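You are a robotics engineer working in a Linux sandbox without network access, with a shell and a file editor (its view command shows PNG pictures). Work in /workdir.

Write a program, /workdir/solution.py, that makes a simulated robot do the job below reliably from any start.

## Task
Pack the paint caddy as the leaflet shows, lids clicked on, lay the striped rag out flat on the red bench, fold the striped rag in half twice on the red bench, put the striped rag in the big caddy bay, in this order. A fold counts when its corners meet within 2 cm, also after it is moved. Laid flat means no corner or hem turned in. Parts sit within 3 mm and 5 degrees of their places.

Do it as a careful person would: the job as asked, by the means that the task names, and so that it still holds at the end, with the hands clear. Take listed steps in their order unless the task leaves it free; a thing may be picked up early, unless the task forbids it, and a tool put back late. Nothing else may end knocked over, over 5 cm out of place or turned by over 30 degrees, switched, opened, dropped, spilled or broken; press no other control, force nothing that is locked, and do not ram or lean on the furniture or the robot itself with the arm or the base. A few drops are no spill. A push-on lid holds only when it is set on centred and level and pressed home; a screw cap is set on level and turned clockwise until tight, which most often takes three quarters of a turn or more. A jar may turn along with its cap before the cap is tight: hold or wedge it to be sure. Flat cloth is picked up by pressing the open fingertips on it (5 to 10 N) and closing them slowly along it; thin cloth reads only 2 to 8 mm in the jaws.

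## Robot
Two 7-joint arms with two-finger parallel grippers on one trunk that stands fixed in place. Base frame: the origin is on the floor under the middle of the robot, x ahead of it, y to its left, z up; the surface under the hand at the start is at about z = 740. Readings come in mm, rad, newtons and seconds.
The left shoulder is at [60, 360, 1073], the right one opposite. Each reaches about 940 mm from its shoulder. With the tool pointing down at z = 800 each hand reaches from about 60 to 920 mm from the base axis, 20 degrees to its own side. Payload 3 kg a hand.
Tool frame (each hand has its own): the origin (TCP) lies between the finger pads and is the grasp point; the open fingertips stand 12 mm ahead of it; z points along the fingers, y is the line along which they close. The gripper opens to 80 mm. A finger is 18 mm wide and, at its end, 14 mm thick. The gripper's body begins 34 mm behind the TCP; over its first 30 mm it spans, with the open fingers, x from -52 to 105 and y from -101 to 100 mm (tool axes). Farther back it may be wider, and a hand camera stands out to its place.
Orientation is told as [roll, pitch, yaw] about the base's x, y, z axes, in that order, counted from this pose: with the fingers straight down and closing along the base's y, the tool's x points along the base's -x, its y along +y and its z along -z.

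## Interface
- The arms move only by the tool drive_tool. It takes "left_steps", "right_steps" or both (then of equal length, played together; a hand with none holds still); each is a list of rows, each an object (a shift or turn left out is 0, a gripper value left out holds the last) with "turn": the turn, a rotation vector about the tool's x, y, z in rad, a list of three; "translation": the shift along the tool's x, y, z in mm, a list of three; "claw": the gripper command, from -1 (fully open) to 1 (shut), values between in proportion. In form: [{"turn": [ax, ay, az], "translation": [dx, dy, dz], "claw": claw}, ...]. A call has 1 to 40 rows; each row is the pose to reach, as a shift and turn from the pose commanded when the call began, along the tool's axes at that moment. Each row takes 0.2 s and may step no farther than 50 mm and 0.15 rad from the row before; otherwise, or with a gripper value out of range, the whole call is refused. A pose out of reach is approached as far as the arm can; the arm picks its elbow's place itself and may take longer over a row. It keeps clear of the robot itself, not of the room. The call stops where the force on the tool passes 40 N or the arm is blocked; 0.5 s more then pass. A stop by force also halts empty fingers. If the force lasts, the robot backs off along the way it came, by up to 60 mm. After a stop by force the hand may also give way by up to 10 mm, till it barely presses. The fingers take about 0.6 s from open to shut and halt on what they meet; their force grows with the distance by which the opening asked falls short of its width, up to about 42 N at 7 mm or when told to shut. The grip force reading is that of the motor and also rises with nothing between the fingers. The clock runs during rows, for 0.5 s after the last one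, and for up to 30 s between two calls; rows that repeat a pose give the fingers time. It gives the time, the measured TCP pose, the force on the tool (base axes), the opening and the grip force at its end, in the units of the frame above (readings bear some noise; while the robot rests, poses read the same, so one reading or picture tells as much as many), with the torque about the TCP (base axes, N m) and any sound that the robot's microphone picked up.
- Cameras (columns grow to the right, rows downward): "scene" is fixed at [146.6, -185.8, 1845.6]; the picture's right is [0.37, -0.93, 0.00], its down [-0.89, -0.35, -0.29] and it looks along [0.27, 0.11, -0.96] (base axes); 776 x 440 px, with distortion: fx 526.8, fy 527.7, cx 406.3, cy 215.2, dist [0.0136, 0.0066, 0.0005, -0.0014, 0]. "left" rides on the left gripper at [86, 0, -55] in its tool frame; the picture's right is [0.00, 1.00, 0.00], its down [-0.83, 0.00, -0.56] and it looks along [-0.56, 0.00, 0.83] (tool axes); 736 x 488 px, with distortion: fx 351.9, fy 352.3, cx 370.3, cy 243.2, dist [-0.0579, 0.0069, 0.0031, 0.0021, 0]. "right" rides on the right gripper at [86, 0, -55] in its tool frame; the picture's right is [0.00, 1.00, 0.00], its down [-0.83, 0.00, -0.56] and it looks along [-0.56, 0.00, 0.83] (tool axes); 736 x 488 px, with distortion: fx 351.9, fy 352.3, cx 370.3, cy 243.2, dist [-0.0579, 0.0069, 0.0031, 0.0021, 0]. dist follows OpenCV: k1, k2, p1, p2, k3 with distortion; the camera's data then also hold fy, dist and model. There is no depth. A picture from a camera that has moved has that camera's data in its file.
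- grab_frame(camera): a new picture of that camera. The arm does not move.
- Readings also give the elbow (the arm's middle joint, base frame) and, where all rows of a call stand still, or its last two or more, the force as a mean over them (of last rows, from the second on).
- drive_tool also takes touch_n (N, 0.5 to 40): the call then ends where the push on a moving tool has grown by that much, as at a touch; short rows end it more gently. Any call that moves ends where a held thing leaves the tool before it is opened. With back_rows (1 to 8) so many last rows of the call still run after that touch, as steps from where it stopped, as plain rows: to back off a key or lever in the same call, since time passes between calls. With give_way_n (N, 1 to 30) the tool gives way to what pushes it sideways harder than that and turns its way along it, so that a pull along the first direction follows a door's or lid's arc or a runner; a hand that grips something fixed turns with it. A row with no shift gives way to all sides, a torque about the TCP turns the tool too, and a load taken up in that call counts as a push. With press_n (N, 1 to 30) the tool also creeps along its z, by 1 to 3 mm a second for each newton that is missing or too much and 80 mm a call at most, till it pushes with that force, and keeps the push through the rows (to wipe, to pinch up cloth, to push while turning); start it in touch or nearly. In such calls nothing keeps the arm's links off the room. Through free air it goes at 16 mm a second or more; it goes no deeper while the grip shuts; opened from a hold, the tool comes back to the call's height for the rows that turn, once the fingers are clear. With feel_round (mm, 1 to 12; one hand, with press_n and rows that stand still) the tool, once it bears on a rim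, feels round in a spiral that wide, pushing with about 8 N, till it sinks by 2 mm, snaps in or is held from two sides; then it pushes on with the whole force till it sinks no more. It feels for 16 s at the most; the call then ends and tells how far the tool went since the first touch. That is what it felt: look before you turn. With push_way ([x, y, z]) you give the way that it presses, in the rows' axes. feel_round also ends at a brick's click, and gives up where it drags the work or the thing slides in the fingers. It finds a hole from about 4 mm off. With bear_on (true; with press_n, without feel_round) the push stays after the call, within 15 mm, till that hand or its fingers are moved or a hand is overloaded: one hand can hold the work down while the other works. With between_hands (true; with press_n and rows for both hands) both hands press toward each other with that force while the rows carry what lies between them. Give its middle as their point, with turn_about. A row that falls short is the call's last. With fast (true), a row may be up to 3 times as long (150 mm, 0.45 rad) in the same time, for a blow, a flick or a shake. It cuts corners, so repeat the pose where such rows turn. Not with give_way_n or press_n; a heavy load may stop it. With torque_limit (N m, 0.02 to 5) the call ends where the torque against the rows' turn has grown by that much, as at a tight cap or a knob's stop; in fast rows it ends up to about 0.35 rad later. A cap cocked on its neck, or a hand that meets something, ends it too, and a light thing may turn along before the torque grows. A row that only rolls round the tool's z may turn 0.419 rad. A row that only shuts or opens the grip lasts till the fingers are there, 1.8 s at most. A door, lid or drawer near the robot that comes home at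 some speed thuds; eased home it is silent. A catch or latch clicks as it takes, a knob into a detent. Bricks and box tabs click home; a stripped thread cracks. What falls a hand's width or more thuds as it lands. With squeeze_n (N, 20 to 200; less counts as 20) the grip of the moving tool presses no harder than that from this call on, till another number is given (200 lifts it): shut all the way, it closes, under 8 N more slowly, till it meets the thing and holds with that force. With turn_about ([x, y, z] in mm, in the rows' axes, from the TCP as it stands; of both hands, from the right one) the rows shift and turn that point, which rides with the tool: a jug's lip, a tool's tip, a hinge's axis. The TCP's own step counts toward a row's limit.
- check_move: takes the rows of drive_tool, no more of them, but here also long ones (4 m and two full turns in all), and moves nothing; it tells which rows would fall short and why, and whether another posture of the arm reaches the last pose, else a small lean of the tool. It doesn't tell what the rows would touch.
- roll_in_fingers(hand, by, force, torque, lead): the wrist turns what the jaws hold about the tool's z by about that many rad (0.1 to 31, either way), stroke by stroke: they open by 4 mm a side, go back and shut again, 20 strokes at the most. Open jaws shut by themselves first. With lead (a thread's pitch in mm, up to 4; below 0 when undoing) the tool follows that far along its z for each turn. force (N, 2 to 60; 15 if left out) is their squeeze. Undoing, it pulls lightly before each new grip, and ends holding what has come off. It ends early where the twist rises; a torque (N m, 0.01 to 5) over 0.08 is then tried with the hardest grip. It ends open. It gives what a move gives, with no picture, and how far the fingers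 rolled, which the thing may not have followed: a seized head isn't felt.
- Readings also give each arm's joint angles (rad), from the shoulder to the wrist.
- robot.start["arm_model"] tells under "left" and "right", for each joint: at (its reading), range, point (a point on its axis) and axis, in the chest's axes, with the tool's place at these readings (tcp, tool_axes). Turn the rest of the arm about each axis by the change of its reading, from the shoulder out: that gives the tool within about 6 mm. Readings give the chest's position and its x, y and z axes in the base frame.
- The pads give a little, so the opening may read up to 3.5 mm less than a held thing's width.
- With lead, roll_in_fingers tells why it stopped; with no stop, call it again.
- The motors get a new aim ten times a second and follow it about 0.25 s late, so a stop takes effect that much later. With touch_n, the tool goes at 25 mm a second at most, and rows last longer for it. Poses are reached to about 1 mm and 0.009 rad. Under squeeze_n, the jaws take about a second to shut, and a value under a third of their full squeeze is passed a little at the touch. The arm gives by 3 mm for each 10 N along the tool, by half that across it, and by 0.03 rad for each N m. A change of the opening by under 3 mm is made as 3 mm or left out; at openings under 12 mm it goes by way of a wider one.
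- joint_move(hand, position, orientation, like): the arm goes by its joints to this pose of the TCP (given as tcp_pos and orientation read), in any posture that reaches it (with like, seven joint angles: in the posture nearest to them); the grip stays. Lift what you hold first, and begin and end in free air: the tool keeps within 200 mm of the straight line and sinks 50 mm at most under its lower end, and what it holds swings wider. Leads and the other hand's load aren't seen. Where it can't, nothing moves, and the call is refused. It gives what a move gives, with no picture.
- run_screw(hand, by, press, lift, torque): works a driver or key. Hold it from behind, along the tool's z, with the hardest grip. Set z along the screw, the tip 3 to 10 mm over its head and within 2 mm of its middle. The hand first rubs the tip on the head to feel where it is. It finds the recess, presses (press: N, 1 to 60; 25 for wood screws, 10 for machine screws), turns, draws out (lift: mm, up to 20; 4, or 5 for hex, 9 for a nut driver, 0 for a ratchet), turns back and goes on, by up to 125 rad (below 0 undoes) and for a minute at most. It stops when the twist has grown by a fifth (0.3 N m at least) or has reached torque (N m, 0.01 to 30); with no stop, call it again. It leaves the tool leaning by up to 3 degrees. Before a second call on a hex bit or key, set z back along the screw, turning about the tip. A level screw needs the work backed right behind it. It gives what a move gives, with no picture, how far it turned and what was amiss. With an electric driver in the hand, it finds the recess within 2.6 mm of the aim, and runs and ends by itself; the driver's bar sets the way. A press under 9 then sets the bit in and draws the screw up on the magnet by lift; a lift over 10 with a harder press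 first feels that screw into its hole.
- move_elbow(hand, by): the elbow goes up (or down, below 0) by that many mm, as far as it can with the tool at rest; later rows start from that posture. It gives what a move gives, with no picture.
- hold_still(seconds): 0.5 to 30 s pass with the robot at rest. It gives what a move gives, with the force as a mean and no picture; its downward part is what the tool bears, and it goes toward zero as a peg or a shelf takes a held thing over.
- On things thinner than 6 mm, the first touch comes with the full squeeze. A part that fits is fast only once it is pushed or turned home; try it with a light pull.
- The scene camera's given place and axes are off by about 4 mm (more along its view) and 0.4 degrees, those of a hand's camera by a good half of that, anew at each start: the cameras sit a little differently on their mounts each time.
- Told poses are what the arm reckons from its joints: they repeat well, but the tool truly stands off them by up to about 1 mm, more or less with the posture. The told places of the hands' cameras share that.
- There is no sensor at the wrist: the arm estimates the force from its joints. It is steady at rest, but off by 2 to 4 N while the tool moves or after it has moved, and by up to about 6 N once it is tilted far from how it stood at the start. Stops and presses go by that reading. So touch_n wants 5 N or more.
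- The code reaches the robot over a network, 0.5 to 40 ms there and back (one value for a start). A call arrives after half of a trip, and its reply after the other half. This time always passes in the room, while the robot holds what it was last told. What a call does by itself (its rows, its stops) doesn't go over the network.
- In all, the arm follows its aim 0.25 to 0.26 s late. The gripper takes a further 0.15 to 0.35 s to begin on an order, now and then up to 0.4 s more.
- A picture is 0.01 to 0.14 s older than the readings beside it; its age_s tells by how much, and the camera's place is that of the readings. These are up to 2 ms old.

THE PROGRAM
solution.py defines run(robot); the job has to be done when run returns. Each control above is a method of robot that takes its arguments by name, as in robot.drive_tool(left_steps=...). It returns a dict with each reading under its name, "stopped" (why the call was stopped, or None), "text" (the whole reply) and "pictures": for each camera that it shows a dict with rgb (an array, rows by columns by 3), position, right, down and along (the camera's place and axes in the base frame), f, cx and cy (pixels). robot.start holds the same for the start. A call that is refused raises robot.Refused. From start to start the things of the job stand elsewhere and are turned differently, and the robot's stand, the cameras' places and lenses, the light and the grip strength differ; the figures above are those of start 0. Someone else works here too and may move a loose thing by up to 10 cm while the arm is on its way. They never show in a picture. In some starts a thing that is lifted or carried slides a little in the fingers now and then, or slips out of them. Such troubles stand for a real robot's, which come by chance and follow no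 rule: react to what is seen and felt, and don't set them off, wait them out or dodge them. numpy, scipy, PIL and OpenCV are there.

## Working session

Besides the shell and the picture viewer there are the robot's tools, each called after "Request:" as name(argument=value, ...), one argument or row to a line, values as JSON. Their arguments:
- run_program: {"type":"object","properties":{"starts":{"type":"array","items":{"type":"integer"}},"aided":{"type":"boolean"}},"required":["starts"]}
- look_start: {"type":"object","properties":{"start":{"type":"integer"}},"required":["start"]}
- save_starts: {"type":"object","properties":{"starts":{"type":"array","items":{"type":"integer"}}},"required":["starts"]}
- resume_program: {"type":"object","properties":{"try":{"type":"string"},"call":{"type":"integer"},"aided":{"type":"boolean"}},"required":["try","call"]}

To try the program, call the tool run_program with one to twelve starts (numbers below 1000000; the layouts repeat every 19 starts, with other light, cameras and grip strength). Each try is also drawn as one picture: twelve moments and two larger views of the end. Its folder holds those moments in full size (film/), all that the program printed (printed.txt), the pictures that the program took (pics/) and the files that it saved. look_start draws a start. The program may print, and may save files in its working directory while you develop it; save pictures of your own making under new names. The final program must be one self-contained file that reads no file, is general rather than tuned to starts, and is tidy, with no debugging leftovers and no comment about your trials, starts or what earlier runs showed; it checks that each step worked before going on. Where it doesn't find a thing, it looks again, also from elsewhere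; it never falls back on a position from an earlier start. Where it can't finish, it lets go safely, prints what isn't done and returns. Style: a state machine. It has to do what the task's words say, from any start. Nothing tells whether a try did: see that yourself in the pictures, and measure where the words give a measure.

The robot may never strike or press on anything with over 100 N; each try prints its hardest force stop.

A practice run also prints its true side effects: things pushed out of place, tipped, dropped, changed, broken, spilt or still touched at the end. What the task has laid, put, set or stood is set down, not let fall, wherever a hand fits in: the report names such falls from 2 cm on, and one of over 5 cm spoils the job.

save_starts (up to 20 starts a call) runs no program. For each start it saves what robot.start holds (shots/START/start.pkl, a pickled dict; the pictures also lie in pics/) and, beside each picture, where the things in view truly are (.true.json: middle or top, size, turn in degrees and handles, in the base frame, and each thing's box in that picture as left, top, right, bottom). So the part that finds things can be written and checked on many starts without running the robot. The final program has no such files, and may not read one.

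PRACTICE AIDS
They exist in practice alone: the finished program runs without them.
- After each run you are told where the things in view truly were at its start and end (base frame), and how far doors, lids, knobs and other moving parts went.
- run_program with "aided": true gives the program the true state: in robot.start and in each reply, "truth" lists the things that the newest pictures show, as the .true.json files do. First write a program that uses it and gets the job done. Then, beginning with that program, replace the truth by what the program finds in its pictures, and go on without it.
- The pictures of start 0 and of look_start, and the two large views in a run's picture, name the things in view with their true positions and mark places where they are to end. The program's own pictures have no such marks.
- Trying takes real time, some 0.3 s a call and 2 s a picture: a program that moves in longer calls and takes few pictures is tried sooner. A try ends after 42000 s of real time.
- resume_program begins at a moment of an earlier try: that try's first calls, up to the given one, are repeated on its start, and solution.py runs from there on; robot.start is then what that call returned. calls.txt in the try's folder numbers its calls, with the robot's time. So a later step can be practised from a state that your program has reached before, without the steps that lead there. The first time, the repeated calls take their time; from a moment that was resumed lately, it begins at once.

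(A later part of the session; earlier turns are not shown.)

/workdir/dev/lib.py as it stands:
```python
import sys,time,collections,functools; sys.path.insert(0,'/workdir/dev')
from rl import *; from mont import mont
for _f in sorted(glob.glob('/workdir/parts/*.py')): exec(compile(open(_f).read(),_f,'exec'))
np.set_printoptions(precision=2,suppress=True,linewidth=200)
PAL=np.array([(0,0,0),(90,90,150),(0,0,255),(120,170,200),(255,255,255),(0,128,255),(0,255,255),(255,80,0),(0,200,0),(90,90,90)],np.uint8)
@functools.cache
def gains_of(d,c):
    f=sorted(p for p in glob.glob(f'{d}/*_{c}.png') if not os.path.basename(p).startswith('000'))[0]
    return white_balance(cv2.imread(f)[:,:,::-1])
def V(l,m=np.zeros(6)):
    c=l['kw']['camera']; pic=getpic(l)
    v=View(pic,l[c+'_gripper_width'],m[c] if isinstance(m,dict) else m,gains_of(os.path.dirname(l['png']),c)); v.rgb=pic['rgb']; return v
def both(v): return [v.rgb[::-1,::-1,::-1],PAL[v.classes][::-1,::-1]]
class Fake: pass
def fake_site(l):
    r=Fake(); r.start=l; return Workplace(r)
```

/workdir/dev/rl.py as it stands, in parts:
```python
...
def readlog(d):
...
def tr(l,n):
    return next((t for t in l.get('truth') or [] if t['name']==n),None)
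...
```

```bash
cd /workdir; sed -n 1,330p parts/40_pack.py
```

```text
# ---------------------------------------------------------------- packing the caddy

PARTS = [(kind, paint) for kind in SIZES for paint in PAINTS] + [("brush", None)]
GRIP_POINT = {"pot": np.array([0, 0, 16.0]), "lid": np.array([0, 0, 6.5]), "brush": np.array([-22, 0, 7.5])}
GRIP_WIDTH = {"pot": 52.0, "lid": 58.0, "brush": 16.0}
OPEN_WIDTH = {"pot": JAW, "lid": JAW, "brush": 44.0}
LEANS = (0.0, 0.1, -0.1, 0.2, -0.2, 0.3, -0.3, 0.4, -0.4, 0.5)
SPIRAL = [(0, 0), (0, 0), (1.8, 0), (-1.8, 0), (0, 1.8), (0, -1.8), (3.5, 0), (-3.5, 0)]


def title(name):
    return " ".join(word for word in name[::-1] if word)


def tool_for(load, middle, yaw, axis=UP):
    """The tool's pose that brings a held thing's middle to a place, and its axis to a direction."""
    axes = attitude(yaw)
    now = axes @ load.axes[:, 2]
    axes = turned(unit(np.cross(now, axis)) * math.acos(np.clip(now @ axis, -1, 1))) @ axes
    return middle - axes @ load.middle, axes


def on_its_side(kind, paint, middle, yaw):
    return Thing(kind, paint, middle, turned(UP * yaw) @ turned([0, math.pi / 2, 0]))


class Packer:
    """The states that put pots, lids and brush into the caddy, in the leaflet's order."""

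    def __init__(self, site):
        self.site, self.arms = site, site.arms
        self.name = self.hand = self.load = None
        self.surveys = itertools.count()
        self.doubtful = set()
        self.tried = []

    # -- finding things

    def spot(self, views, name, middle, reach):
        """A thing that stands as it should, near this place in some pictures."""
        kind, paint = name
        if kind == "brush":
            z = self.site.ground(middle) if reach < 200 else BENCH_Z
            pose, score = find_pattern(views, BRUSH_PATTERN, z + 14, middle, reach)
            return Thing(kind, paint, at(pose, z + 8), turned(UP * pose[2])) if score > 0.45 else None
        best, top, z = None, 0.5 if kind == "pot" else 0.62, BENCH_Z + 0.7 * SIZES[kind][1]
        for view, xy in [(view, xy) for view in views for xy in paint_spots(view, paint, z, middle, reach)]:
            if not self.site.on_bench(xy, -10) or best and norm(best.middle[:2] - xy) < 25:
                continue
            fits, ground = {}, self.site.ground(xy)
            for shape, (_, height) in SIZES.items():
                guess = view.onto(view.project(at(xy, z)), ground + 0.7 * height)[0]
                guess = Thing(shape, paint, at(guess, ground + height / 2))
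                whole = [v for v in views if v is view or (v.classes_at(guess.outline()) != HIDDEN).mean() > 0.9]
                likeness = Likeness(whole, guess, 66, 2.0)
                thing, score = likeness.fit(guess, shifts(8, *LEVEL), 4)
                fits[shape] = score / len(whole), likeness.quality(thing), thing
            score, quality, thing = fits[kind]
            if score >= max(fit[0] for fit in fits.values()) and quality > top:
                best, top = thing, quality
        return best

    def hide_packed(self, view):
        for name in self.site.packed:
            view.hide(self.site.goal(name).outline())
        for x, _ in HOLES.values():
            view.hide(placed(self.site.caddy, [at(xy, CADDY_TOP) for xy in patch(x - 25, x + 25, -48, -26, 2, 2)]))
        return view

    def overviews(self, count):
        return [view for _ in range(count) for view in self.site.overview(next(self.surveys))]

    def survey(self):
        site = self.site
        views = self.overviews(2)
        if not site.find_furniture(views):
            raise Setback("the bench, the caddy or the leaflet is not to be seen")
        wanted = [name for name in PARTS if name not in site.packed]
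        site.things = {name: thing for name in wanted if (thing := self.spot(views, name, site.bench, 700))}
        self.doubtful |= set(wanted) - set(site.things)
        site.map_bench(views)
        for hand in HANDS[::-1]:
            if hand not in site.mounts:
                site.calibrate_camera(hand)
        return State.CHOOSE

    def choose(self):
        site = self.site
        left = [name for name in PARTS if name not in site.packed]
        if not left:
            return State.CHECK_CADDY
        step = [name for name in left if name[0] == left[0][0]]

        def order(name):
            if name in self.doubtful:
                return -1.0
            if 0.0 not in self.leans_at_goal(name):
                return 0.0
            return norm(site.things[name].middle - SHOULDER["right"])

        self.name = min(step, key=order)
        return State.SEARCH if self.name in self.doubtful else State.PICK

    def likely_spots(self, views):
        """A few places, well apart, where the thing may lie; first those on which the pictures agree best."""
        site, (kind, paint), z = self.site, self.name, BENCH_Z + 22

        def paint_shown(xy):
            seen = np.array([view.classes_at(Grid(xy, 32, 2.0).level(z)) for view in views])
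            return (seen == PAINTS[paint]).sum() / ((seen != HIDDEN).sum() + seen[0].size)

        if kind == "brush":
            poses = [find_pattern([view], BRUSH_PATTERN, z + 6, site.bench, 700) for view in views]
            seeds = [(score, pose[:2]) for pose, score in poses]
        else:
            seeds = [(paint_shown(xy), xy) for view in views for xy in paint_spots(view, paint, z, site.bench, 700)]
        spots = []
        for _, xy in sorted(seeds, key=lambda seed: -seed[0]):
            if site.on_bench(xy, -5) and all(norm(xy - spot) > 45 for spot in spots):
                spots.append(xy)
        return spots[:3]

    def search(self):
        """Find a thing that was dropped or lost from sight, however it lies."""
        site, kind = self.site, self.name[0]
        others = [thing for name, thing in site.things.items() if name != self.name and name not in self.doubtful]

        def blanked(view):
            for other in others:
                view.hide(other.outline())
            return self.hide_packed(view)

        for xy in self.likely_spots([blanked(view) for view in self.overviews(3)]):
            hand = min(HANDS, key=lambda h: abs(stretch(h, at(xy, BENCH_Z)) - 380))
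            outward = bearing(xy - SHOULDER[hand][:2])
            views = [blanked(site.look_at(hand, at(xy, BENCH_Z + 28), 290, attitude(outward, pitch, roll)))
                     for pitch, roll in ((0.75, 0.5), (0.75, -0.5), (0.05, 0.0))]
            thing = self.brush_as_it_lies(views, xy) if kind == "brush" else self.round_as_it_lies(views, xy)
            if thing:
                site.things[self.name] = thing
                self.doubtful.discard(self.name)
                goal = site.goal(self.name)
                if kind == "brush" and self.in_slot(thing):
                    return State.TRIM_BRUSH
                if kind == "pot" and norm(thing.middle - goal.middle) < 4 and thing.tilt < 0.1:
                    return self.packed()
                return State.NUDGE if norm(self.off_the_wall(thing)) > 10 and len(self.tried) < 6 else State.PICK
        raise Setback(f"the {title(self.name)} is not to be seen")

    def round_as_it_lies(self, views, xy):
        kind, paint = self.name
        (radius, height), ground = SIZES[kind], self.site.ground(xy)
        standing = Thing(kind, paint, at(xy, ground + height / 2))
        guesses = [standing] + [on_its_side(kind, paint, at(xy, ground + radius), k * math.pi / 4) for k in range(8)]
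        if kind == "pot":
            guesses.append(standing.moved(np.zeros(3), [math.pi, 0, 0]))
        likeness = Likeness(views, standing, 85, 2.5)
        thing, _ = max((likeness.fit(guess, shifts(12, *np.eye(3)) + turns(0.3, *np.eye(3)), 3) for guess in guesses),
                       key=lambda fit: fit[1])
        likeness = Likeness(views, thing, 56, 1.2)
        thing, _ = likeness.fit(thing, shifts(3, *np.eye(3)) + turns(0.08, *np.eye(3)), 3)
        if likeness.quality(thing) < 0.55:
            return None
        axis = thing.axes[:, 2] * (-1 if kind == "lid" and thing.axes[2, 2] < 0 else 1)
        tilt = math.acos(np.clip(axis[2], -1, 1))
        resting = round(tilt / (math.pi / 2)) * math.pi / 2
        tilt = resting if abs(tilt - resting) < 0.15 else tilt
        return Thing(kind, paint, thing.middle, turned(UP * bearing(axis)) @ turned([0, tilt, 0]))

    @staticmethod
    def brush_as_it_lies(views, xy):
        def score(change):
            trial = thing.moved(change[:3], change[3:])
            return sum(weight * table[view.classes_at(trial.middle + np.column_stack(
                [points, np.full(len(points), 6.0)]) @ trial.axes.T)].mean()
                       for view in views for points, table, weight in BRUSH_PATTERN)

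        (pose, _), z = max(((find_pattern(views, BRUSH_PATTERN, z + 6, xy, 60), z)
                            for z in BENCH_Z + np.arange(8, 90, 12)), key=lambda found: found[0][1])
        thing = Thing("brush", None, at(pose, z), turned(UP * pose[2]))
        change, top = climb(score, np.zeros(6), shifts(6, *np.eye(3)) + turns(0.12, UP, thing.axes[:, 1]), 4)
        whole = len(views) * sum(weight for _, _, weight in BRUSH_PATTERN)
        return thing.moved(change[:3], change[3:]) if top > 0.45 * whole else None

    def in_slot(self, brush):
        goal = self.site.goal(brush.name)
        off = (brush.middle - goal.middle) @ goal.axes
        return abs(off[1]) < 9 and abs(off[2]) < 6 and brush.axes[:, 0] @ goal.axes[:, 0] > 0.985

    def off_the_wall(self, thing):
        """The shift that makes room for the fingers round a thing that has fallen into the big bay."""
        caddy = self.site.caddy
        if self.site.ground(thing.middle) != CADDY_FLOOR or thing.kind == "pot" and thing.tilt < 0.7:
            return np.zeros(3)
        local, free = within(caddy, thing.middle[:2]) - BAY_MIDDLE, BAY_HALF - (70, 82)
        return at(placed(caddy, BAY_MIDDLE + np.clip(local, -free, free)) - thing.middle[:2], 0)

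    def nudge(self):
        """Slide a thing under the fingertips away from the walls of the big bay."""
        site, arms, thing = self.site, self.arms, self.site.things[self.name]
        axes = attitude(site.caddy[2], 0.0, -0.2)
        place = at(thing.middle, thing.outline()[:, 2].max()) - TIP * axes[:, 2]
        self.tried.append(("right", place, axes))
        self.doubtful.add(self.name)
        site.go("right", site.lifted(place + 10 * UP, axes, 0), axes, opening=0)
        if not arms.move("right", at(place, CADDY_FLOOR + 16), touch_n=5):
            raise Setback(f"the {title(self.name)} is not under the fingers")
        arms.move("right", arms.aim["right"][0] + self.off_the_wall(thing), speed=30, press_n=5)
        arms.move("right", arms.aim["right"][0] + 60 * UP)
        return State.SEARCH

    # -- planning grips

    def leans_at_goal(self, name):
        """The leans of the right hand with which it can put a thing in its place."""
        goal = self.site.goal(name)
        place = goal.middle + goal.axes @ GRIP_POINT[name[0]]
        leans = [lean for lean in LEANS if all(
            in_reach("right", place + UP * rise, attitude(self.site.caddy[2], lean)) for rise in (0, 40, 90))]
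        return [lean for lean in leans if abs(lean - leans[0]) < 0.11]

    def best_grip(self, hand, thing, leans, spare=0.0):
        """The clearest pose in which a hand can take a thing, leaning by one of these angles."""
        points = self.site.obstacles(thing.name)
        points = np.vstack([points[np.linalg.norm((points - thing.middle)[:, :2], axis=1) < 260], np.zeros(3)])
        opening, best, top = OPEN_WIDTH[thing.kind], None, -np.inf
        spins = (0.0,) if thing.kind == "brush" else np.arange(32) * math.pi / 16
        for lean in leans:
            for spin in spins:
                axes = thing.axes @ attitude(spin, lean)
                place = thing.middle + thing.axes @ (GRIP_POINT[thing.kind] * (abs(lean) < 1))
                rise = self.site.ground(thing.middle) + 2 - lowest_of_hand(place, axes, opening)
                if thing.middle[2] > self.site.ground(thing.middle) and rise > 0:
                    place = place + UP * rise
                if axes[2, 2] > -0.45 or rise > 9 and thing.middle[2] > self.site.ground(thing.middle):
                    continue
                if not (in_reach(hand, place, axes, spare) and in_reach(hand, place + 90 * UP, axes)):
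                    continue
                room = clearance(place, axes, opening, points)
                merit = min(room, 12) - 30 * abs(lean) - 3 * abs(angles(hand, place, axes)[0][0])
                merit -= 8 * sum(h == hand and norm(p - place) < 25 and norm(turn_between(a, axes)) < 0.4
                                 for h, p, a in self.tried)
                if merit > top and (room > 0 or thing.tilt < 0.7 or abs(lean) > 1):
                    best, top = (place, axes), merit
        return best

    def plan(self, thing):
        """Which hand takes a thing and how, and whether it can go straight to its place from there."""
        failures = sum(hand == "right" and norm(place - thing.middle) < 45 for hand, place, _ in self.tried)
        nearer = sorted(HANDS, key=lambda hand: stretch(hand, thing.middle))
        if thing.tilt < 0.7 and thing.middle[1] < 260 and (failures < 2 or nearer[0] == "right"):
            grip = self.best_grip("right", thing, self.leans_at_goal(thing.name), 15)
            if grip:
                return "right", grip, True
        reverse = Thing(thing.kind, thing.paint, thing.middle - 44 * thing.axes[:, 0], thing.axes @ turned(UP * math.pi))
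        ways = [(thing, LEANS), (thing, (-0.55, -0.65)), (thing, (-1.57, -1.3, -1.1, -2.1, -2.5, -2.6))]
        for shape, leans in [(thing, LEANS), (reverse, LEANS)] if thing.kind == "brush" else ways:
            for hand in nearer:
                grip = self.best_grip(hand, shape, leans)
                if grip and (grip[1][2, 2] < -0.9 or self.arms.allows(hand, self.site.way(hand, *grip))):
                    return hand, grip, False
        raise Setback(f"the {title(thing.name)} is out of reach")

    # -- taking and carrying

    def pick(self):
        site, arms, name = self.site, self.arms, self.name
        kind = name[0]
        for _ in range(5):
            thing = site.things[name]
            hand, (place, axes), direct = self.plan(thing)
            rise = thing.outline()[:, 2].max() + 16 + TIP - place[2] + (45 if kind == "brush" else 0)
            self.tried.append((hand, place, axes))
            site.go(hand, site.lifted(place + UP * rise, axes, OPEN_WIDTH[kind]), axes, opening=OPEN_WIDTH[kind])
            seen = self.see_again(hand, thing)
            if seen is None:
                self.tried.pop()
                self.look_around(hand, thing)
                continue
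            site.things[name] = seen
            turn = seen.axes @ thing.axes.T
            place, axes = seen.middle + turn @ (place - thing.middle), turn @ axes
            arms.move(hand, site.lifted(at(place, seen.outline()[:, 2].max() + 4 + TIP), axes, OPEN_WIDTH[kind]), axes)
            if arms.move(hand, place, touch_n=9) and arms.place(hand)[2] > place[2] + 4:
                raise Setback(f"the fingers met something on their way to the {title(name)}")
            if not self.between_fingers(hand, seen):
                self.look_around(hand, seen)
                continue
            arms.jaws([hand], [GRIP_WIDTH[kind] + 4, max(GRIP_WIDTH[kind] - 10, 0)])
            self.hand, self.load = hand, seen.held(*arms.pose(hand))
            self.load.middle[1] -= (self.load.middle + self.load.axes @ GRIP_POINT[kind])[1]
            self.check_grip()
            self.tried.pop()
            del site.things[name]
            return {"pot": State.SEAT_POT, "lid": State.FIT_LID, "brush": State.LAY_BRUSH}[kind] if direct else State.SET_DOWN
        raise Setback(f"the {title(name)} was not where it had been seen")

    def see_again(self, hand, thing):
        """The thing as a close picture shows it, if it still lies about where it did."""
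        view = self.site.look(hand)
        if thing.kind == "brush":
            z, yaw = thing.middle[2], bearing(thing.axes[:, 0])
            pose, score = match_pattern([view], BRUSH_PATTERN, z + 6, thing.middle, 12,
                                        yaw + np.radians(np.arange(-5, 5.1, 0.5)), 1.0)
            if thing.tilt > 0.06:
                return thing if score > 0.2 else None
            pose, _, agreement = fit_edges(view, pose, BRUSH_EDGES + [0, 0, z, 0, 0])
            seen = Thing("brush", None, at(pose, z), turned(UP * pose[2]))
            return seen if score > 0.45 and agreement > 0.6 and norm(seen.middle - thing.middle) < 11 else None
        likeness = Likeness([view], thing, 62, 1.6)
        seen, _ = likeness.fit(thing, shifts(4, *LEVEL), 2)
        seen, agreement = seen.snapped(view, shifts(1, *LEVEL))
        sure = likeness.quality(seen) > 0.45 and agreement > 0.35
        return seen if sure and norm(seen.middle - thing.middle) < 14 else None

    def between_fingers(self, hand, thing):
        view = self.site.look(hand)
        if thing.kind == "brush":
            handle = thing.middle + np.outer(np.linspace(-70, -10, 12), thing.axes[:, 0]) + 5 * UP
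            ferrule = view.classes_at(thing.middle + np.outer([29, 32, 35], thing.axes[:, 0]) + 7 * UP)
            return (view.classes_at(handle) == RED).mean() > 0.4 or (ferrule == WHITE).any() or fit_edges(
                view, np.array([*thing.middle[:2], bearing(thing.axes[:, 0])]),
                BRUSH_EDGES + [0, 0, thing.middle[2], 0, 0])[1][1] > 10
        seen, agreement = thing.snapped(view, shifts(1, *LEVEL))
        return agreement > 0.3 and norm(seen.middle - thing.middle) < 4.5

    def look_around(self, hand, thing):
        """Rise and look for a thing that is no longer where it was."""
```

```bash
cd /workdir; sed -n 330,602p parts/40_pack.py
```

```text
        """Rise and look for a thing that is no longer where it was."""
        outward = bearing(thing.middle - SHOULDER[hand])
        view = self.site.look_at(hand, thing.middle + at(40 * heading(outward), 0), 370, attitude(outward, 0.2))
        seen = self.spot([self.hide_packed(view)], thing.name, thing.middle, 150)
        if seen is None:
            raise Setback(f"the {title(thing.name)} is no longer where it was")
        self.site.things[thing.name] = seen

    def holding(self):
        return self.load is not None and -5 < self.arms.width(self.hand) - GRIP_WIDTH[self.load.kind] < 5

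    def check_grip(self):
        if not self.holding():
            raise Setback(f"the {title(self.name)} is not in the fingers")

    def see_load(self, view):
        """Note from a picture how a pot or lid sits in the fingers; it may have slid."""
        self.check_grip()
        place, axes = self.arms.pose(self.hand)
        thing = self.load.carried(place, axes)
        if thing.kind == "brush":
            return thing
        freedoms = shifts(1, *axes.T) + turns(0.02, axes[:, 1])
        seen, agreement = thing.snapped(view, freedoms)
        if agreement < 0.7 or norm(seen.middle - thing.middle) > 6:
            steps = shifts(4, axes[:, 0], axes[:, 2], view.axes[2]) + turns(0.1, axes[:, 1])
            likeness = Likeness([view], thing, 72, 1.5)
            guesses = [likeness.fit(thing.moved(slide * axes[:, 2], np.zeros(3)), steps, 3)[0] for slide in (0, 10, 20)]
            guesses += [thing.moved(*np.split(sign * 1.5 * step, 2)) for step in steps for sign in (-1, 1)]
            seen, agreement = max([(seen, agreement)] + [guess.snapped(view, freedoms) for guess in guesses],
                                  key=lambda fit: fit[1] + likeness.quality(fit[0]))
        level, level_agreement = thing.snapped(view, shifts(1, *LEVEL))
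        if level_agreement > agreement - 0.08:
            seen, agreement = level, level_agreement
        if agreement > 0.45:
            self.load = seen.held(place, axes)
        return self.load.carried(place, axes)

    def release(self, rise):
        place = self.arms.aim[self.hand][0]
        self.arms.jaws([self.hand], [min(self.arms.width(self.hand) + (8 if self.name[0] == "brush" else 20), JAW)])
        self.load = None
        self.arms.move(self.hand, place + UP * rise)

    def resting_poses(self):
        """Free places on the bench, the best first, where the held thing can be put for its next grip."""
        site, hand, load = self.site, self.hand, self.load
        grid, kind = site.grid, load.kind
        free = site.bare.copy()
        if hand == "left":
            seen = site.look("right").classes_at(grid.level(BENCH_Z))
            in_sight = ndimage.distance_transform_edt(ndimage.binary_closing(np.isin(seen, BARE))) * grid.cell
        else:
            in_sight = np.zeros(free.shape)
        for thing in site.things.values():
            free[tuple(np.round((thing.outline()[:, :2] - grid.origin) / grid.cell).astype(int).T)] = False
        room = ndimage.distance_transform_edt(free & (site.beside_caddy(grid.xy) > 6)) * grid.cell
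        spans = {h: stretch(h, grid.level(BENCH_Z + 20)) for h in HANDS}
        merit = np.minimum(room, 140 if kind == "brush" else 77) + 0.4 * np.minimum(in_sight, 40) - 0.05 * abs(spans["right"] - 450)
        for _, place, _ in self.tried:
            merit -= 30 * (np.linalg.norm(grid.xy - place[:2], axis=2) < 50)
        merit[(room < 42) | (spans[hand] > WRIST_FAR + 30) | (site.beside_leaflet(grid.xy) < 110)] = -np.inf
        upright = load.axes[2, 2] < -0.7
        while merit.max() > -np.inf:
            xy = grid.xy[np.unravel_index(merit.argmax(), merit.shape)]
            merit[np.linalg.norm(grid.xy - xy, axis=2) < 25] = -np.inf
            for yaw in (0.0, -0.6, 0.6, -1.2, 1.2, -1.8, 1.8, -2.4, 2.4, 3.1):
                if upright:
                    height = BRUSH_THICK if kind == "brush" else SIZES[kind][1]
                    place, axes = tool_for(load, at(xy, BENCH_Z + height / 2), yaw)
                else:
                    axis = unit(at(attitude(yaw) @ load.axes[:, 2], 0))
                    place, axes = tool_for(load, at(xy, BENCH_Z + SIZES[kind][0]), yaw, axis)
                thing = load.carried(place, axes)
                if not (in_reach(hand, place, axes, 10) and in_reach(hand, place + 90 * UP, axes)
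                        and grid.read(room, thing.outline()).min() > 10
                        and clearance(place, axes, OPEN_WIDTH[kind], site.obstacles()) > 6):
                    continue
                if upright:
                    if xy[1] < 250 and self.best_grip("right", thing, self.leans_at_goal(thing.name), 25):
                        yield place, axes
                    if kind != "brush":
                        break
                elif any(stretch(h, thing.middle) < 520 and thing.axes[:2, 2] @ unit(xy - SHOULDER[h][:2]) > 0.85
                         and self.best_grip(h, thing, (-0.55,), 25) for h in HANDS):
                    yield place, axes

    def set_down(self):
        """Put the held thing on the bench, where it can be gripped as its place in the caddy needs."""
        site, arms, hand = self.site, self.arms, self.hand
        for place, axes in self.resting_poses():
            self.tried.append((hand, place, axes))
            aim = self.load.carried(place, axes)
            site.go(hand, place + 34 * UP, axes, self.load)
            self.see_load(site.look(hand))
            place, axes = tool_for(self.load, aim.middle, bearing(axes[:, 1]) - math.pi / 2, aim.axes[:, 2])
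            above = arms.aim[hand][0]
            touched = arms.travel({hand: [(above, axes), (at(above, place[2] - 12), axes)]}, speed=15, touch_n=6)
            if touched and arms.place(hand)[2] < place[2] + 5 * len(self.tried) ** 2:
                self.tried.pop()
                site.things[self.name] = aim
                self.release(aim.outline()[:, 2].max() + 15 + TIP - arms.place(hand)[2])
                return State.PICK
            raise Setback(f"the {title(self.name)} did not come to rest on the bench")
        raise Setback(f"there is no room to set the {title(self.name)} down")

    # -- putting things in their places

    def bring_over(self, rise, offset=(0, 0)):
        """Hold the thing this high over its place, as a close picture shows both; gives the pose that seats it."""
        site, arms = self.site, self.arms

        def seat():
            goal = site.goal(self.name)
            skew = bearing(FINGERS_DOWN @ self.load.axes[:, 0]) if self.name[0] == "brush" else 0.0
            return tool_for(self.load, goal.middle + goal.axes @ at(offset, 0), site.caddy[2] - skew)

        unmoved = False
        for _ in range(4):
            place, axes = seat()
            if norm((place - arms.aim["right"][0])[:2]) > 8:
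                site.go("right", place + UP * rise, axes, self.load)
            else:
                arms.travel({"right": [(at(arms.aim["right"][0], place[2] + rise), axes), (place + UP * rise, axes)]})
            view = site.look("right")
            if site.confirm_caddy(view, self.see_load(view)) or unmoved:
                return seat()
            unmoved = self.find_caddy_again() < 2.5
        raise Setback("the caddy is not where it had been seen")

    def find_caddy_again(self):
        """Rise over the big bay to see the whole caddy; tells how far it has moved."""
        site, before = self.site, self.site.caddy
        place = at(placed(before, (-20, 70)), BENCH_Z + 330)
        place[0] = np.clip(place[0] + 40, 450, 640)
        self.arms.travel({"right": self.arms.route("right", place, self.arms.aim["right"][1], BENCH_Z + 170)})
        view = site.look("right")
        if self.load:
            view.hide(self.load.carried(*self.arms.pose("right")).outline())
        for name in site.packed:
            view.hide(site.goal(name).outline())
        pose, score = find_pattern([view], CADDY_PATTERN, CADDY_TOP, before, 160)
        if score < 0.3:
            raise Setback("the caddy is not to be seen")
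        pose = fit_edges(view, pose, CADDY_EDGES)[0]
        moved = norm((pose - before) * (1, 1, 150))
        if moved > 2.5:
            site.caddy = pose
        return moved

    def lower(self, place, axes, start, touch):
        """Line up over a pose and go down till something is felt; tells how far above the pose that was."""
        arms = self.arms
        for height in (start + 2, start):
            here, aim = arms.place("right"), arms.aim["right"][0]
            if height > start or norm((place - here)[:2]) > 0.7:
                arms.move("right", at(aim + place - here, place[2] + height), axes)
        arms.move("right", at(arms.aim["right"][0], place[2] - 8), touch_n=touch)
        self.check_grip()
        return arms.place("right")[2] - place[2]

    def seat_pot(self):
        for attempt, offset in enumerate(SPIRAL):
            if attempt == 2:
                self.find_caddy_again()
            place, axes = self.bring_over(44, offset)
            if self.lower(place, axes, 35, 8) < 6:
                self.release(60)
                if not self.is_in_place(self.site.look("right"), self.name):
                    self.doubtful.add(self.name)
                    raise Setback(f"the {title(self.name)} does not show in its hole")
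                return self.packed()
        raise Setback(f"the {title(self.name)} does not go into its hole")

    def fit_lid(self):
        arms = self.arms
        arms.heard = ""
        for attempt, offset in enumerate(SPIRAL):
            if attempt == 2:
                self.find_caddy_again()
            place, axes = self.bring_over(24, offset)
            above = self.lower(place, axes, 16, 6)
            if above < -6:
                raise Setback(f"there is no pot under the {title(self.name)}")
            for force in (16, 22, 30) if above < 6.5 else ():
                with contextlib.suppress(Setback):
                    if not self.clicked():
                        arms.jaws(["right"], [None] * 3, press_n=force)
            if self.clicked():
                state = self.packed()
                self.release(40)
                return state
        raise Setback(f"the {title(self.name)} does not click on")

    def clicked(self):
        return "snap" in self.arms.heard or "click" in self.arms.heard

    def lay_brush(self):
        """The fingers are wider than the slot, so they let go with their tips at its rim."""
        place, axes = self.bring_over(38)
        rim = CADDY_TOP + 0.5 - lowest_of_hand(place, axes, GRIP_WIDTH["brush"])
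        self.lower(place + UP * (rim + 8), axes, 2, 6)
        self.release(50)
        return State.TRIM_BRUSH

    def trim_brush(self):
        """Measure how the brush lies in its slot, and slide it to its place under a fingertip."""
        site, arms = self.site, self.arms
        site.things.pop(self.name, None)
        self.doubtful.add(self.name)
        for _ in range(6):
            goal = site.goal(self.name)
            view = site.look_at("right", goal.middle + goal.axes @ (25, 15, 0), 270, attitude(site.caddy[2], 0.5))
            if not site.confirm_caddy(view):
                self.find_caddy_again()
                continue
            pose, score = match_pattern([view], BRUSH_PATTERN, goal.middle[2] + 6, goal.middle, 36,
                                        site.caddy[2] + np.radians(np.arange(-8, 8.1, 0.5)), 1.0)
            pose, _, agreement = fit_edges(view, pose, BRUSH_EDGES + [0, 0, goal.middle[2], 0, 0])
            off, skew = within(site.caddy, pose[:2]) - SLOT_MIDDLE, wrap(pose[2] - site.caddy[2])
            if score < 0.6 or agreement < 0.4 or abs(off[1]) > 9:
                raise Setback("the brush does not lie in its slot")
            if norm(off) < 1.9 and abs(skew) < math.radians(2.5):
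                return self.packed()
            lengthwise = abs(off[0]) > max(abs(off[1]), 40 * abs(skew))
            spot = 42.0 if lengthwise or abs(off[1] + 42 * skew) > 0.6 * abs(off[1] - 68 * skew) else -68.0
            shift = goal.axes @ ((-off[0], 0, 0) if lengthwise else (0, -off[1] - spot * skew, 0))
            axes = attitude(site.caddy[2], self.leans_at_goal(("lid", "green" if spot < 0 else "yellow"))[0])
            place = at(placed(pose, (spot, 0)), CADDY_TOP) - TIP * axes[:, 2]
            site.go("right", place + 14 * UP, axes, opening=0)
            arms.move("right", place - 8 * UP, touch_n=5)
            arms.move("right", arms.aim["right"][0] + shift + 0.4 * unit(shift), speed=10, press_n=5)
            arms.move("right", arms.aim["right"][0] + 50 * UP)
        raise Setback("the brush does not come to its place")

    def is_in_place(self, view, name):
        goal = self.site.goal(name)
        seen, agreement = goal.snapped(view, shifts(1, *LEVEL), CADDY_TOP + 2)
        return agreement > 0.35 and norm(seen.middle - goal.middle) < 3.5

    def packed(self):
        self.site.packed.add(self.name)
        self.site.things.pop(self.name, None)
        self.doubtful.discard(self.name)
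        self.tried.clear()
        return State.CHOOSE

    def check_caddy(self):
        site = self.site
        view = site.look_at("right", at(placed(site.caddy, (30, -60)), CADDY_TOP), 340, attitude(site.caddy[2], 0.45))
        if not site.confirm_caddy(view):
            raise Setback("the caddy has moved")
        amiss = {("lid", paint) for paint in PAINTS if not self.is_in_place(view, ("lid", paint))}
        if amiss:
            raise Setback("not seen in place: " + ", ".join(map(title, amiss)))
        return State.READ_RAG

    def recover(self):
        """After a setback: put down what is still held, else rise clear and look at everything anew."""
        if self.holding():
            self.arms.move(self.hand, self.arms.aim[self.hand][0] + 25 * UP)
            return State.SET_DOWN
        if self.load is not None:
            self.doubtful.add(self.name)
            self.load = None
        self.site.retreat()
        return State.SURVEY

    def let_go(self):
        """Lower what is still held till it rests on something, and open the fingers."""
        if self.holding():
            self.arms.move(self.hand, at(self.arms.aim[self.hand][0], BENCH_Z), touch_n=6)
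            self.release(70)
```

```bash
cd /workdir; grep -nE "^(==|Setback)" data/061_start193/printed.txt | sed -n '40,62p;150,200p' | cut -c1-120; sed -n 205,262p data/061_start193/printed.txt | cut -c1-150 | grep -v " pic "; cd dev; python3 - <<'E'
from lib import *
L=readlog('/workdir/data/061_start193'); last=None
for l in L:
    t=tr(l,'green sample pot')
    if t:
        s=(t['centre'],t.get('tilt'),t.get('size'))
        if str(s)!=last: print(l['n'],t); 
        last=str(s)
E
```

```text
231:== RECOVER ('pot', 'green') 346
232:== SURVEY ('pot', 'green') 346
239:== CHOOSE ('pot', 'green') 357
240:== SEARCH ('pot', 'green') 357
256:== PICK ('pot', 'green') 377
265:Setback in PICK: the green pot is no longer where it was
266:== RECOVER ('pot', 'green') 392
267:== SURVEY ('pot', 'green') 392
274:== CHOOSE ('pot', 'green') 401
275:== PICK ('pot', 'green') 401
280:Setback in PICK: the green pot is no longer where it was
281:== RECOVER ('pot', 'green') 408
282:== SURVEY ('pot', 'green') 408
289:== CHOOSE ('pot', 'green') 416
290:== SEARCH ('pot', 'green') 416
306:== PICK ('pot', 'green') 437
315:Setback in PICK: the green pot is no longer where it was
316:== RECOVER ('pot', 'green') 452
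317:== SURVEY ('pot', 'green') 452
324:== CHOOSE ('pot', 'green') 461
325:== SEARCH ('pot', 'green') 461
341:== PICK ('pot', 'green') 482
350:Setback in PICK: the green pot is no longer where it was
797:== SURVEY ('pot', 'green') 1111
804:== CHOOSE ('pot', 'green') 1120
805:== SEARCH ('pot', 'green') 1120
821:== PICK ('pot', 'green') 1144
830:Setback in PICK: the green pot is no longer where it was
831:== RECOVER ('pot', 'green') 1161
832:== SURVEY ('pot', 'green') 1161
839:== CHOOSE ('pot', 'green') 1170
840:== SEARCH ('pot', 'green') 1170
856:== PICK ('pot', 'green') 1193
865:Setback in PICK: the green pot is no longer where it was
866:== RECOVER ('pot', 'green') 1210
867:== SURVEY ('pot', 'green') 1210
874:== CHOOSE ('pot', 'green') 1220
875:== SEARCH ('pot', 'green') 1220
891:== PICK ('pot', 'green') 1244
899:== SET_DOWN ('pot', 'green') 1252
902:Setback in SET_DOWN: the move was stopped (stopped in row 5 (left hand): the held thing left the tool; the commanded
903:== RECOVER ('pot', 'green') 1255
905:== SURVEY ('pot', 'green') 1256
912:== CHOOSE ('pot', 'green') 1264
913:== SEARCH ('pot', 'green') 1264
929:== PICK ('pot', 'green') 1288
936:== SET_DOWN ('pot', 'green') 1300
942:== PICK ('pot', 'green') 1317
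950:== SET_DOWN ('pot', 'green') 1326
956:== PICK ('pot', 'green') 1342
963:== SEAT_POT ('pot', 'green') 1349
971:== CHOOSE ('pot', 'green') 1362
972:== PICK ('pot', 'orange') 1362
979:== SET_DOWN ('pot', 'orange') 1371
986:== PICK ('pot', 'orange') 1385
993:== SEAT_POT ('pot', 'orange') 1395
1002:== CHOOSE ('pot', 'orange') 1410
1003:== PICK ('lid', 'blue') 1410
1010:== FIT_LID ('lid', 'blue') 1418
1024:== CHOOSE ('lid', 'blue') 1449
1025:== PICK ('lid', 'orange') 1449
1032:== FIT_LID ('lid', 'orange') 1458
1050:== CHOOSE ('lid', 'orange') 1494
1051:== PICK ('lid', 'green') 1494
1058:== FIT_LID ('lid', 'green') 1503
1065:== CHOOSE ('lid', 'green') 1518
1066:== PICK ('lid', 'yellow') 1518
1073:== SET_DOWN ('lid', 'yellow') 1526
1080:== PICK ('lid', 'yellow') 1542
1087:== FIT_LID ('lid', 'yellow') 1551
1095:== CHOOSE ('lid', 'yellow') 1567
1096:== PICK ('brush', None) 1567
1103:== LAY_BRUSH ('brush', None) 1576
1111:== TRIM_BRUSH ('brush', None) 1590
== SEARCH ('pot', 'green') 310
  #169 t=219.7 r=3.7 L5 [643.8, 454.0, 1125.7] o[0.0, 0.554, -0.302] F[0.7, 0.6, 0.8] w79.9 R5 [435.7, -73.9, 1150.6] o[0.0, 0.597, 0.295] F[-0.2, -2.
  #172 t=222.1 r=2.0 L9 [551.3, 164.1, 1180.6] o[0.0, 0.753, -0.003] F[-0.6, 0.7, 2.0] w79.9 R9 [565.0, -364.7, 1184.7] o[0.005, 0.796, -0.002] F[-1.0
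  #175 t=223.9 r=1.4 L6 [550.0, 375.0, 1179.8] o[-0.005, 0.403, -0.002] F[1.0, -1.5, 0.1] w79.9 R6 [489.8, -204.5, 1180.1] o[0.001, 0.402, -0.002] F[0
  #178 t=227.0 r=2.4 L8 [558.7, 227.1, 939.8] o[0.497, 0.75, -0.092] F[-0.2, -0.1, 1.7] w79.9 R8 [559.5, -398.6, 1070.5] o[0.447, 0.351, -0.003] F[0.2
  #180 t=229.3 r=1.9 L9 [575.2, 403.7, 940.0] o[-0.497, 0.749, -0.087] F[-0.6, -1.6, 1.3] w79.9  
  #182 t=231.4 r=1.6 L8 [445.5, 326.6, 956.1] o[-0.002, 0.052, -0.085] F[1.0, -1.0, 0.0] w79.9  
== PICK ('pot', 'green') 330
  #184 check_move every row is in reach
  #185 t=238.6 r=5.1 L29 [510.8, 319.7, 820.8] o[-0.227, -0.52, 2.605] F[-0.8, 0.2, 0.9] w79.9  
  #187 t=239.3 r=0.7 L1 [509.3, 321.8, 808.2] o[-0.229, -0.52, 2.607] F[-0.5, -1.0, 2.8] w79.9  
  #188 t=241.3 r=1.7 L2 [509.2, 322.7, 772.0] o[-0.229, -0.52, 2.607] F[-1.0, -0.7, 2.3] w79.9 {'touch_n': 9} 
  #190 t=248.0 r=5.4 L30 [479.3, 325.1, 1036.9] o[-0.003, 0.199, -0.084] F[0.2, -0.9, -0.2] w79.9  
Setback in PICK: the green pot is no longer where it was
== RECOVER ('pot', 'green') 346
== SURVEY ('pot', 'green') 346
  #192 t=251.3 r=2.5 L10 [647.8, 464.9, 1126.6] o[-0.002, 0.548, -0.298] F[-0.3, -1.7, 0.8] w79.9 R10 [440.3, -65.0, 1150.7] o[0.003, 0.595, 0.297] F[
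  #195 t=254.7 r=2.7 L10 [561.5, 127.3, 1179.8] o[0.002, 0.752, 0.003] F[0.3, -0.3, 1.6] w79.9 R10 [574.8, -401.6, 1183.9] o[0.003, 0.798, 0.0] F[-0.5
== CHOOSE ('pot', 'green') 357
== SEARCH ('pot', 'green') 357
  #198 t=259.4 r=3.7 L6 [560.4, 336.0, 1179.8] o[0.004, 0.4, 0.002] F[0.2, 0.0, 0.1] w79.9 R6 [499.7, -242.9, 1179.4] o[0.004, 0.398, -0.003] F[0.4, 0
  #201 t=261.0 r=1.3 L5 [657.3, 425.5, 1126.4] o[0.0, 0.546, -0.301] F[0.2, -0.9, 0.9] w79.9 R5 [450.2, -102.4, 1151.0] o[-0.002, 0.597, 0.297] F[-0.1
  #204 t=263.1 r=1.8 L8 [560.1, 170.9, 1180.2] o[0.007, 0.752, 0.002] F[1.3, 1.4, 1.1] w79.9 R8 [573.3, -358.7, 1183.8] o[0.005, 0.801, 0.0] F[0.8, 0.
  #207 t=266.1 r=2.3 L7 [559.1, 227.3, 939.4] o[0.499, 0.751, -0.092] F[0.3, 0.6, 0.7] w79.9 R7 [560.0, -399.2, 1069.7] o[0.454, 0.349, 0.0] F[0.6, -0
  #209 t=268.4 r=1.9 L9 [574.8, 403.4, 939.8] o[-0.504, 0.747, -0.092] F[0.5, -0.2, 0.5] w79.9  
  #211 t=270.6 r=1.8 L8 [445.6, 325.6, 956.9] o[0.0, 0.049, -0.091] F[-0.4, -0.6, 0.9] w79.9  
== PICK ('pot', 'green') 377
  #213 check_move every row is in reach
  #214 t=277.7 r=5.0 L29 [510.2, 319.7, 820.8] o[-0.23, -0.518, 2.618] F[0.7, -0.5, 2.3] w79.9  
  #216 t=278.4 r=0.6 L1 [510.9, 320.9, 808.5] o[-0.23, -0.519, 2.622] F[-1.2, -1.5, 2.3] w79.9  
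  #217 t=280.4 r=1.6 L2 [511.0, 320.3, 771.0] o[-0.23, -0.519, 2.62] F[0.1, 0.4, 1.1] w79.9 {'touch_n': 9} 
1 {'name': 'green sample pot', 'centre': [781.0, 149.0, 771.0], 'size': [52.0, 52.0, 62.0], 'yaw': 31.0, 'tilt': 0, 'foot_top_z': [740.0, 802.0]}
76 {'name': 'green sample pot', 'centre': [790.0, 147.0, 771.0], 'size': [52.0, 52.0, 62.0], 'yaw': 35.0, 'tilt': 0, 'foot_top_z': [740.0, 802.0]}
104 {'name': 'green sample pot', 'centre': [790.0, 148.0, 771.0], 'size': [52.0, 52.0, 62.0], 'yaw': 35.0, 'tilt': 0, 'foot_top_z': [740.0, 802.0]}
106 {'name': 'green sample pot', 'centre': [566.0, 184.0, 806.0], 'size': [52.0, 52.0, 62.0], 'yaw': 34.0, 'tilt': 0, 'foot_top_z': [775.0, 837.0]}
108 {'name': 'green sample pot', 'centre': [567.0, 184.0, 771.0], 'size': [52.0, 52.0, 62.0], 'yaw': 34.0, 'tilt': 0, 'foot_top_z': [740.0, 802.0]}
116 {'name': 'green sample pot', 'centre': [567.0, 185.0, 771.0], 'size': [52.0, 52.0, 62.0], 'yaw': 33.0, 'tilt': 0, 'foot_top_z': [740.0, 802.0]}
117 {'name': 'green sample pot', 'centre': [619.0, 205.0, 766.0], 'size': [52.0, 52.0, 62.0], 'yaw': 110.0, 'tilt': 90, 'foot_top_z': [739.0, 793.0]}
146 {'name': 'green sample pot', 'centre': [620.0, 204.0, 766.0], 'size': [52.0, 52.0, 62.0], 'yaw': 110.0, 'tilt': 90, 'foot_top_z': [738.0, 794.0]}
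148 {'name': 'green sample pot', 'centre': [499.0, 332.0, 801.0], 'size': [52.0, 52.0, 62.0], 'yaw': -124.0, 'tilt': 90, 'foot_top_z': [770.0, 832.0]}
150 {'name': 'green sample pot', 'centre': [500.0, 332.0, 766.0], 'size': [52.0, 52.0, 62.0], 'yaw': -124.0, 'tilt': 90, 'foot_top_z': [735.0, 796.0]}
151 {'name': 'green sample pot', 'centre': [500.0, 334.0, 766.0], 'size': [52.0, 52.0, 62.0], 'yaw': -125.0, 'tilt': 90, 'foot_top_z': [734.0, 798.0]}
161 {'name': 'green sample pot', 'centre': [510.0, 319.0, 766.0], 'size': [52.0, 52.0, 62.0], 'yaw': -126.0, 'tilt': 90, 'foot_top_z': [737.0, 795.0]}
258 {'name': 'green sample pot', 'centre': [515.0, 325.0, 766.0], 'size': [52.0, 52.0, 62.0], 'yaw': -126.0, 'tilt': 90, 'foot_top_z': [732.0, 800.0]}
316 {'name': 'green sample pot', 'centre': [516.0, 326.0, 766.0], 'size': [52.0, 52.0, 62.0], 'yaw': -126.0, 'tilt': 90, 'foot_top_z': [731.0, 801.0]}
353 {'name': 'green sample pot', 'centre': [518.0, 328.0, 766.0], 'size': [52.0, 52.0, 62.0], 'yaw': -126.0, 'tilt': 90, 'foot_top_z': [730.0, 802.0]}
355 {'name': 'green sample pot', 'centre': [518.0, 329.0, 765.0], 'size': [52.0, 52.0, 62.0], 'yaw': -126.0, 'tilt': 90, 'foot_top_z': [729.0, 802.0]}
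733 {'name': 'green sample pot', 'centre': [517.0, 328.0, 766.0], 'size': [52.0, 52.0, 62.0], 'yaw': -127.0, 'tilt': 90, 'foot_top_z': [730.0, 802.0]}
735 {'name': 'green sample pot', 'centre': [523.0, 312.0, 766.0], 'size': [52.0, 52.0, 62.0], 'yaw': -130.0, 'tilt': 90, 'foot_top_z': [732.0, 800.0]}
763 {'name': 'green sample pot', 'centre': [524.0, 313.0, 766.0], 'size': [52.0, 52.0, 62.0], 'yaw': -132.0, 'tilt': 90, 'foot_top_z': [732.0, 800.0]}
764 {'name': 'green sample pot', 'centre': [492.0, -613.0, 800.0], 'size': [52.0, 52.0, 62.0], 'yaw': 55.0, 'tilt': 90, 'foot_top_z': [764.0, 837.0]}
766 {'name': 'green sample pot', 'centre': [493.0, -613.0, 766.0], 'size': [52.0, 52.0, 62.0], 'yaw': 56.0, 'tilt': 90, 'foot_top_z': [729.0, 803.0]}
767 {'name': 'green sample pot', 'centre': [494.0, -611.0, 766.0], 'size': [52.0, 52.0, 62.0], 'yaw': 56.0, 'tilt': 90, 'foot_top_z': [729.0, 803.0]}
776 {'name': 'green sample pot', 'centre': [520.0, -613.0, 805.0], 'size': [52.0, 52.0, 62.0], 'yaw': 40.0, 'tilt': 1, 'foot_top_z': [774.0, 836.0]}
778 {'name': 'green sample pot', 'centre': [521.0, -611.0, 771.0], 'size': [52.0, 52.0, 62.0], 'yaw': 40.0, 'tilt': 0, 'foot_top_z': [740.0, 802.0]}
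779 {'name': 'green sample pot', 'centre': [521.0, -612.0, 771.0], 'size': [52.0, 52.0, 62.0], 'yaw': 40.0, 'tilt': 0, 'foot_top_z': [740.0, 802.0]}
786 {'name': 'green sample pot', 'centre': [521.0, -611.0, 771.0], 'size': [52.0, 52.0, 62.0], 'yaw': 40.0, 'tilt': 0, 'foot_top_z': [740.0, 802.0]}
787 {'name': 'green sample pot', 'centre': [411.0, -423.0, 821.0], 'size': [52.0, 52.0, 62.0], 'yaw': 40.0, 'tilt': 0, 'foot_top_z': [789.0, 852.0]}
789 {'name': 'green sample pot', 'centre': [413.0, -424.0, 814.0], 'size': [52.0, 52.0, 62.0], 'yaw': 40.0, 'tilt': 0, 'foot_top_z': [783.0, 845.0]}
790 {'name': 'green sample pot', 'centre': [413.0, -425.0, 777.0], 'size': [52.0, 52.0, 62.0], 'yaw': 40.0, 'tilt': 0, 'foot_top_z': [746.0, 808.0]}
791 {'name': 'green sample pot', 'centre': [412.0, -424.0, 777.0], 'size': [52.0, 52.0, 62.0], 'yaw': 40.0, 'tilt': 0, 'foot_top_z': [746.0, 808.0]}
871 {'name': 'green sample pot', 'centre': [414.0, -425.0, 778.0], 'size': [52.0, 52.0, 62.0], 'yaw': 40.0, 'tilt': 0, 'foot_top_z': [746.0, 809.0]}
872 {'name': 'green sample pot', 'centre': [414.0, -424.0, 777.0], 'size': [52.0, 52.0, 62.0], 'yaw': 40.0, 'tilt': 0, 'foot_top_z': [746.0, 808.0]}
910 {'name': 'green sample pot', 'centre': [414.0, -422.0, 777.0], 'size': [52.0, 52.0, 62.0], 'yaw': 40.0, 'tilt': 0, 'foot_top_z': [746.0, 808.0]}
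```

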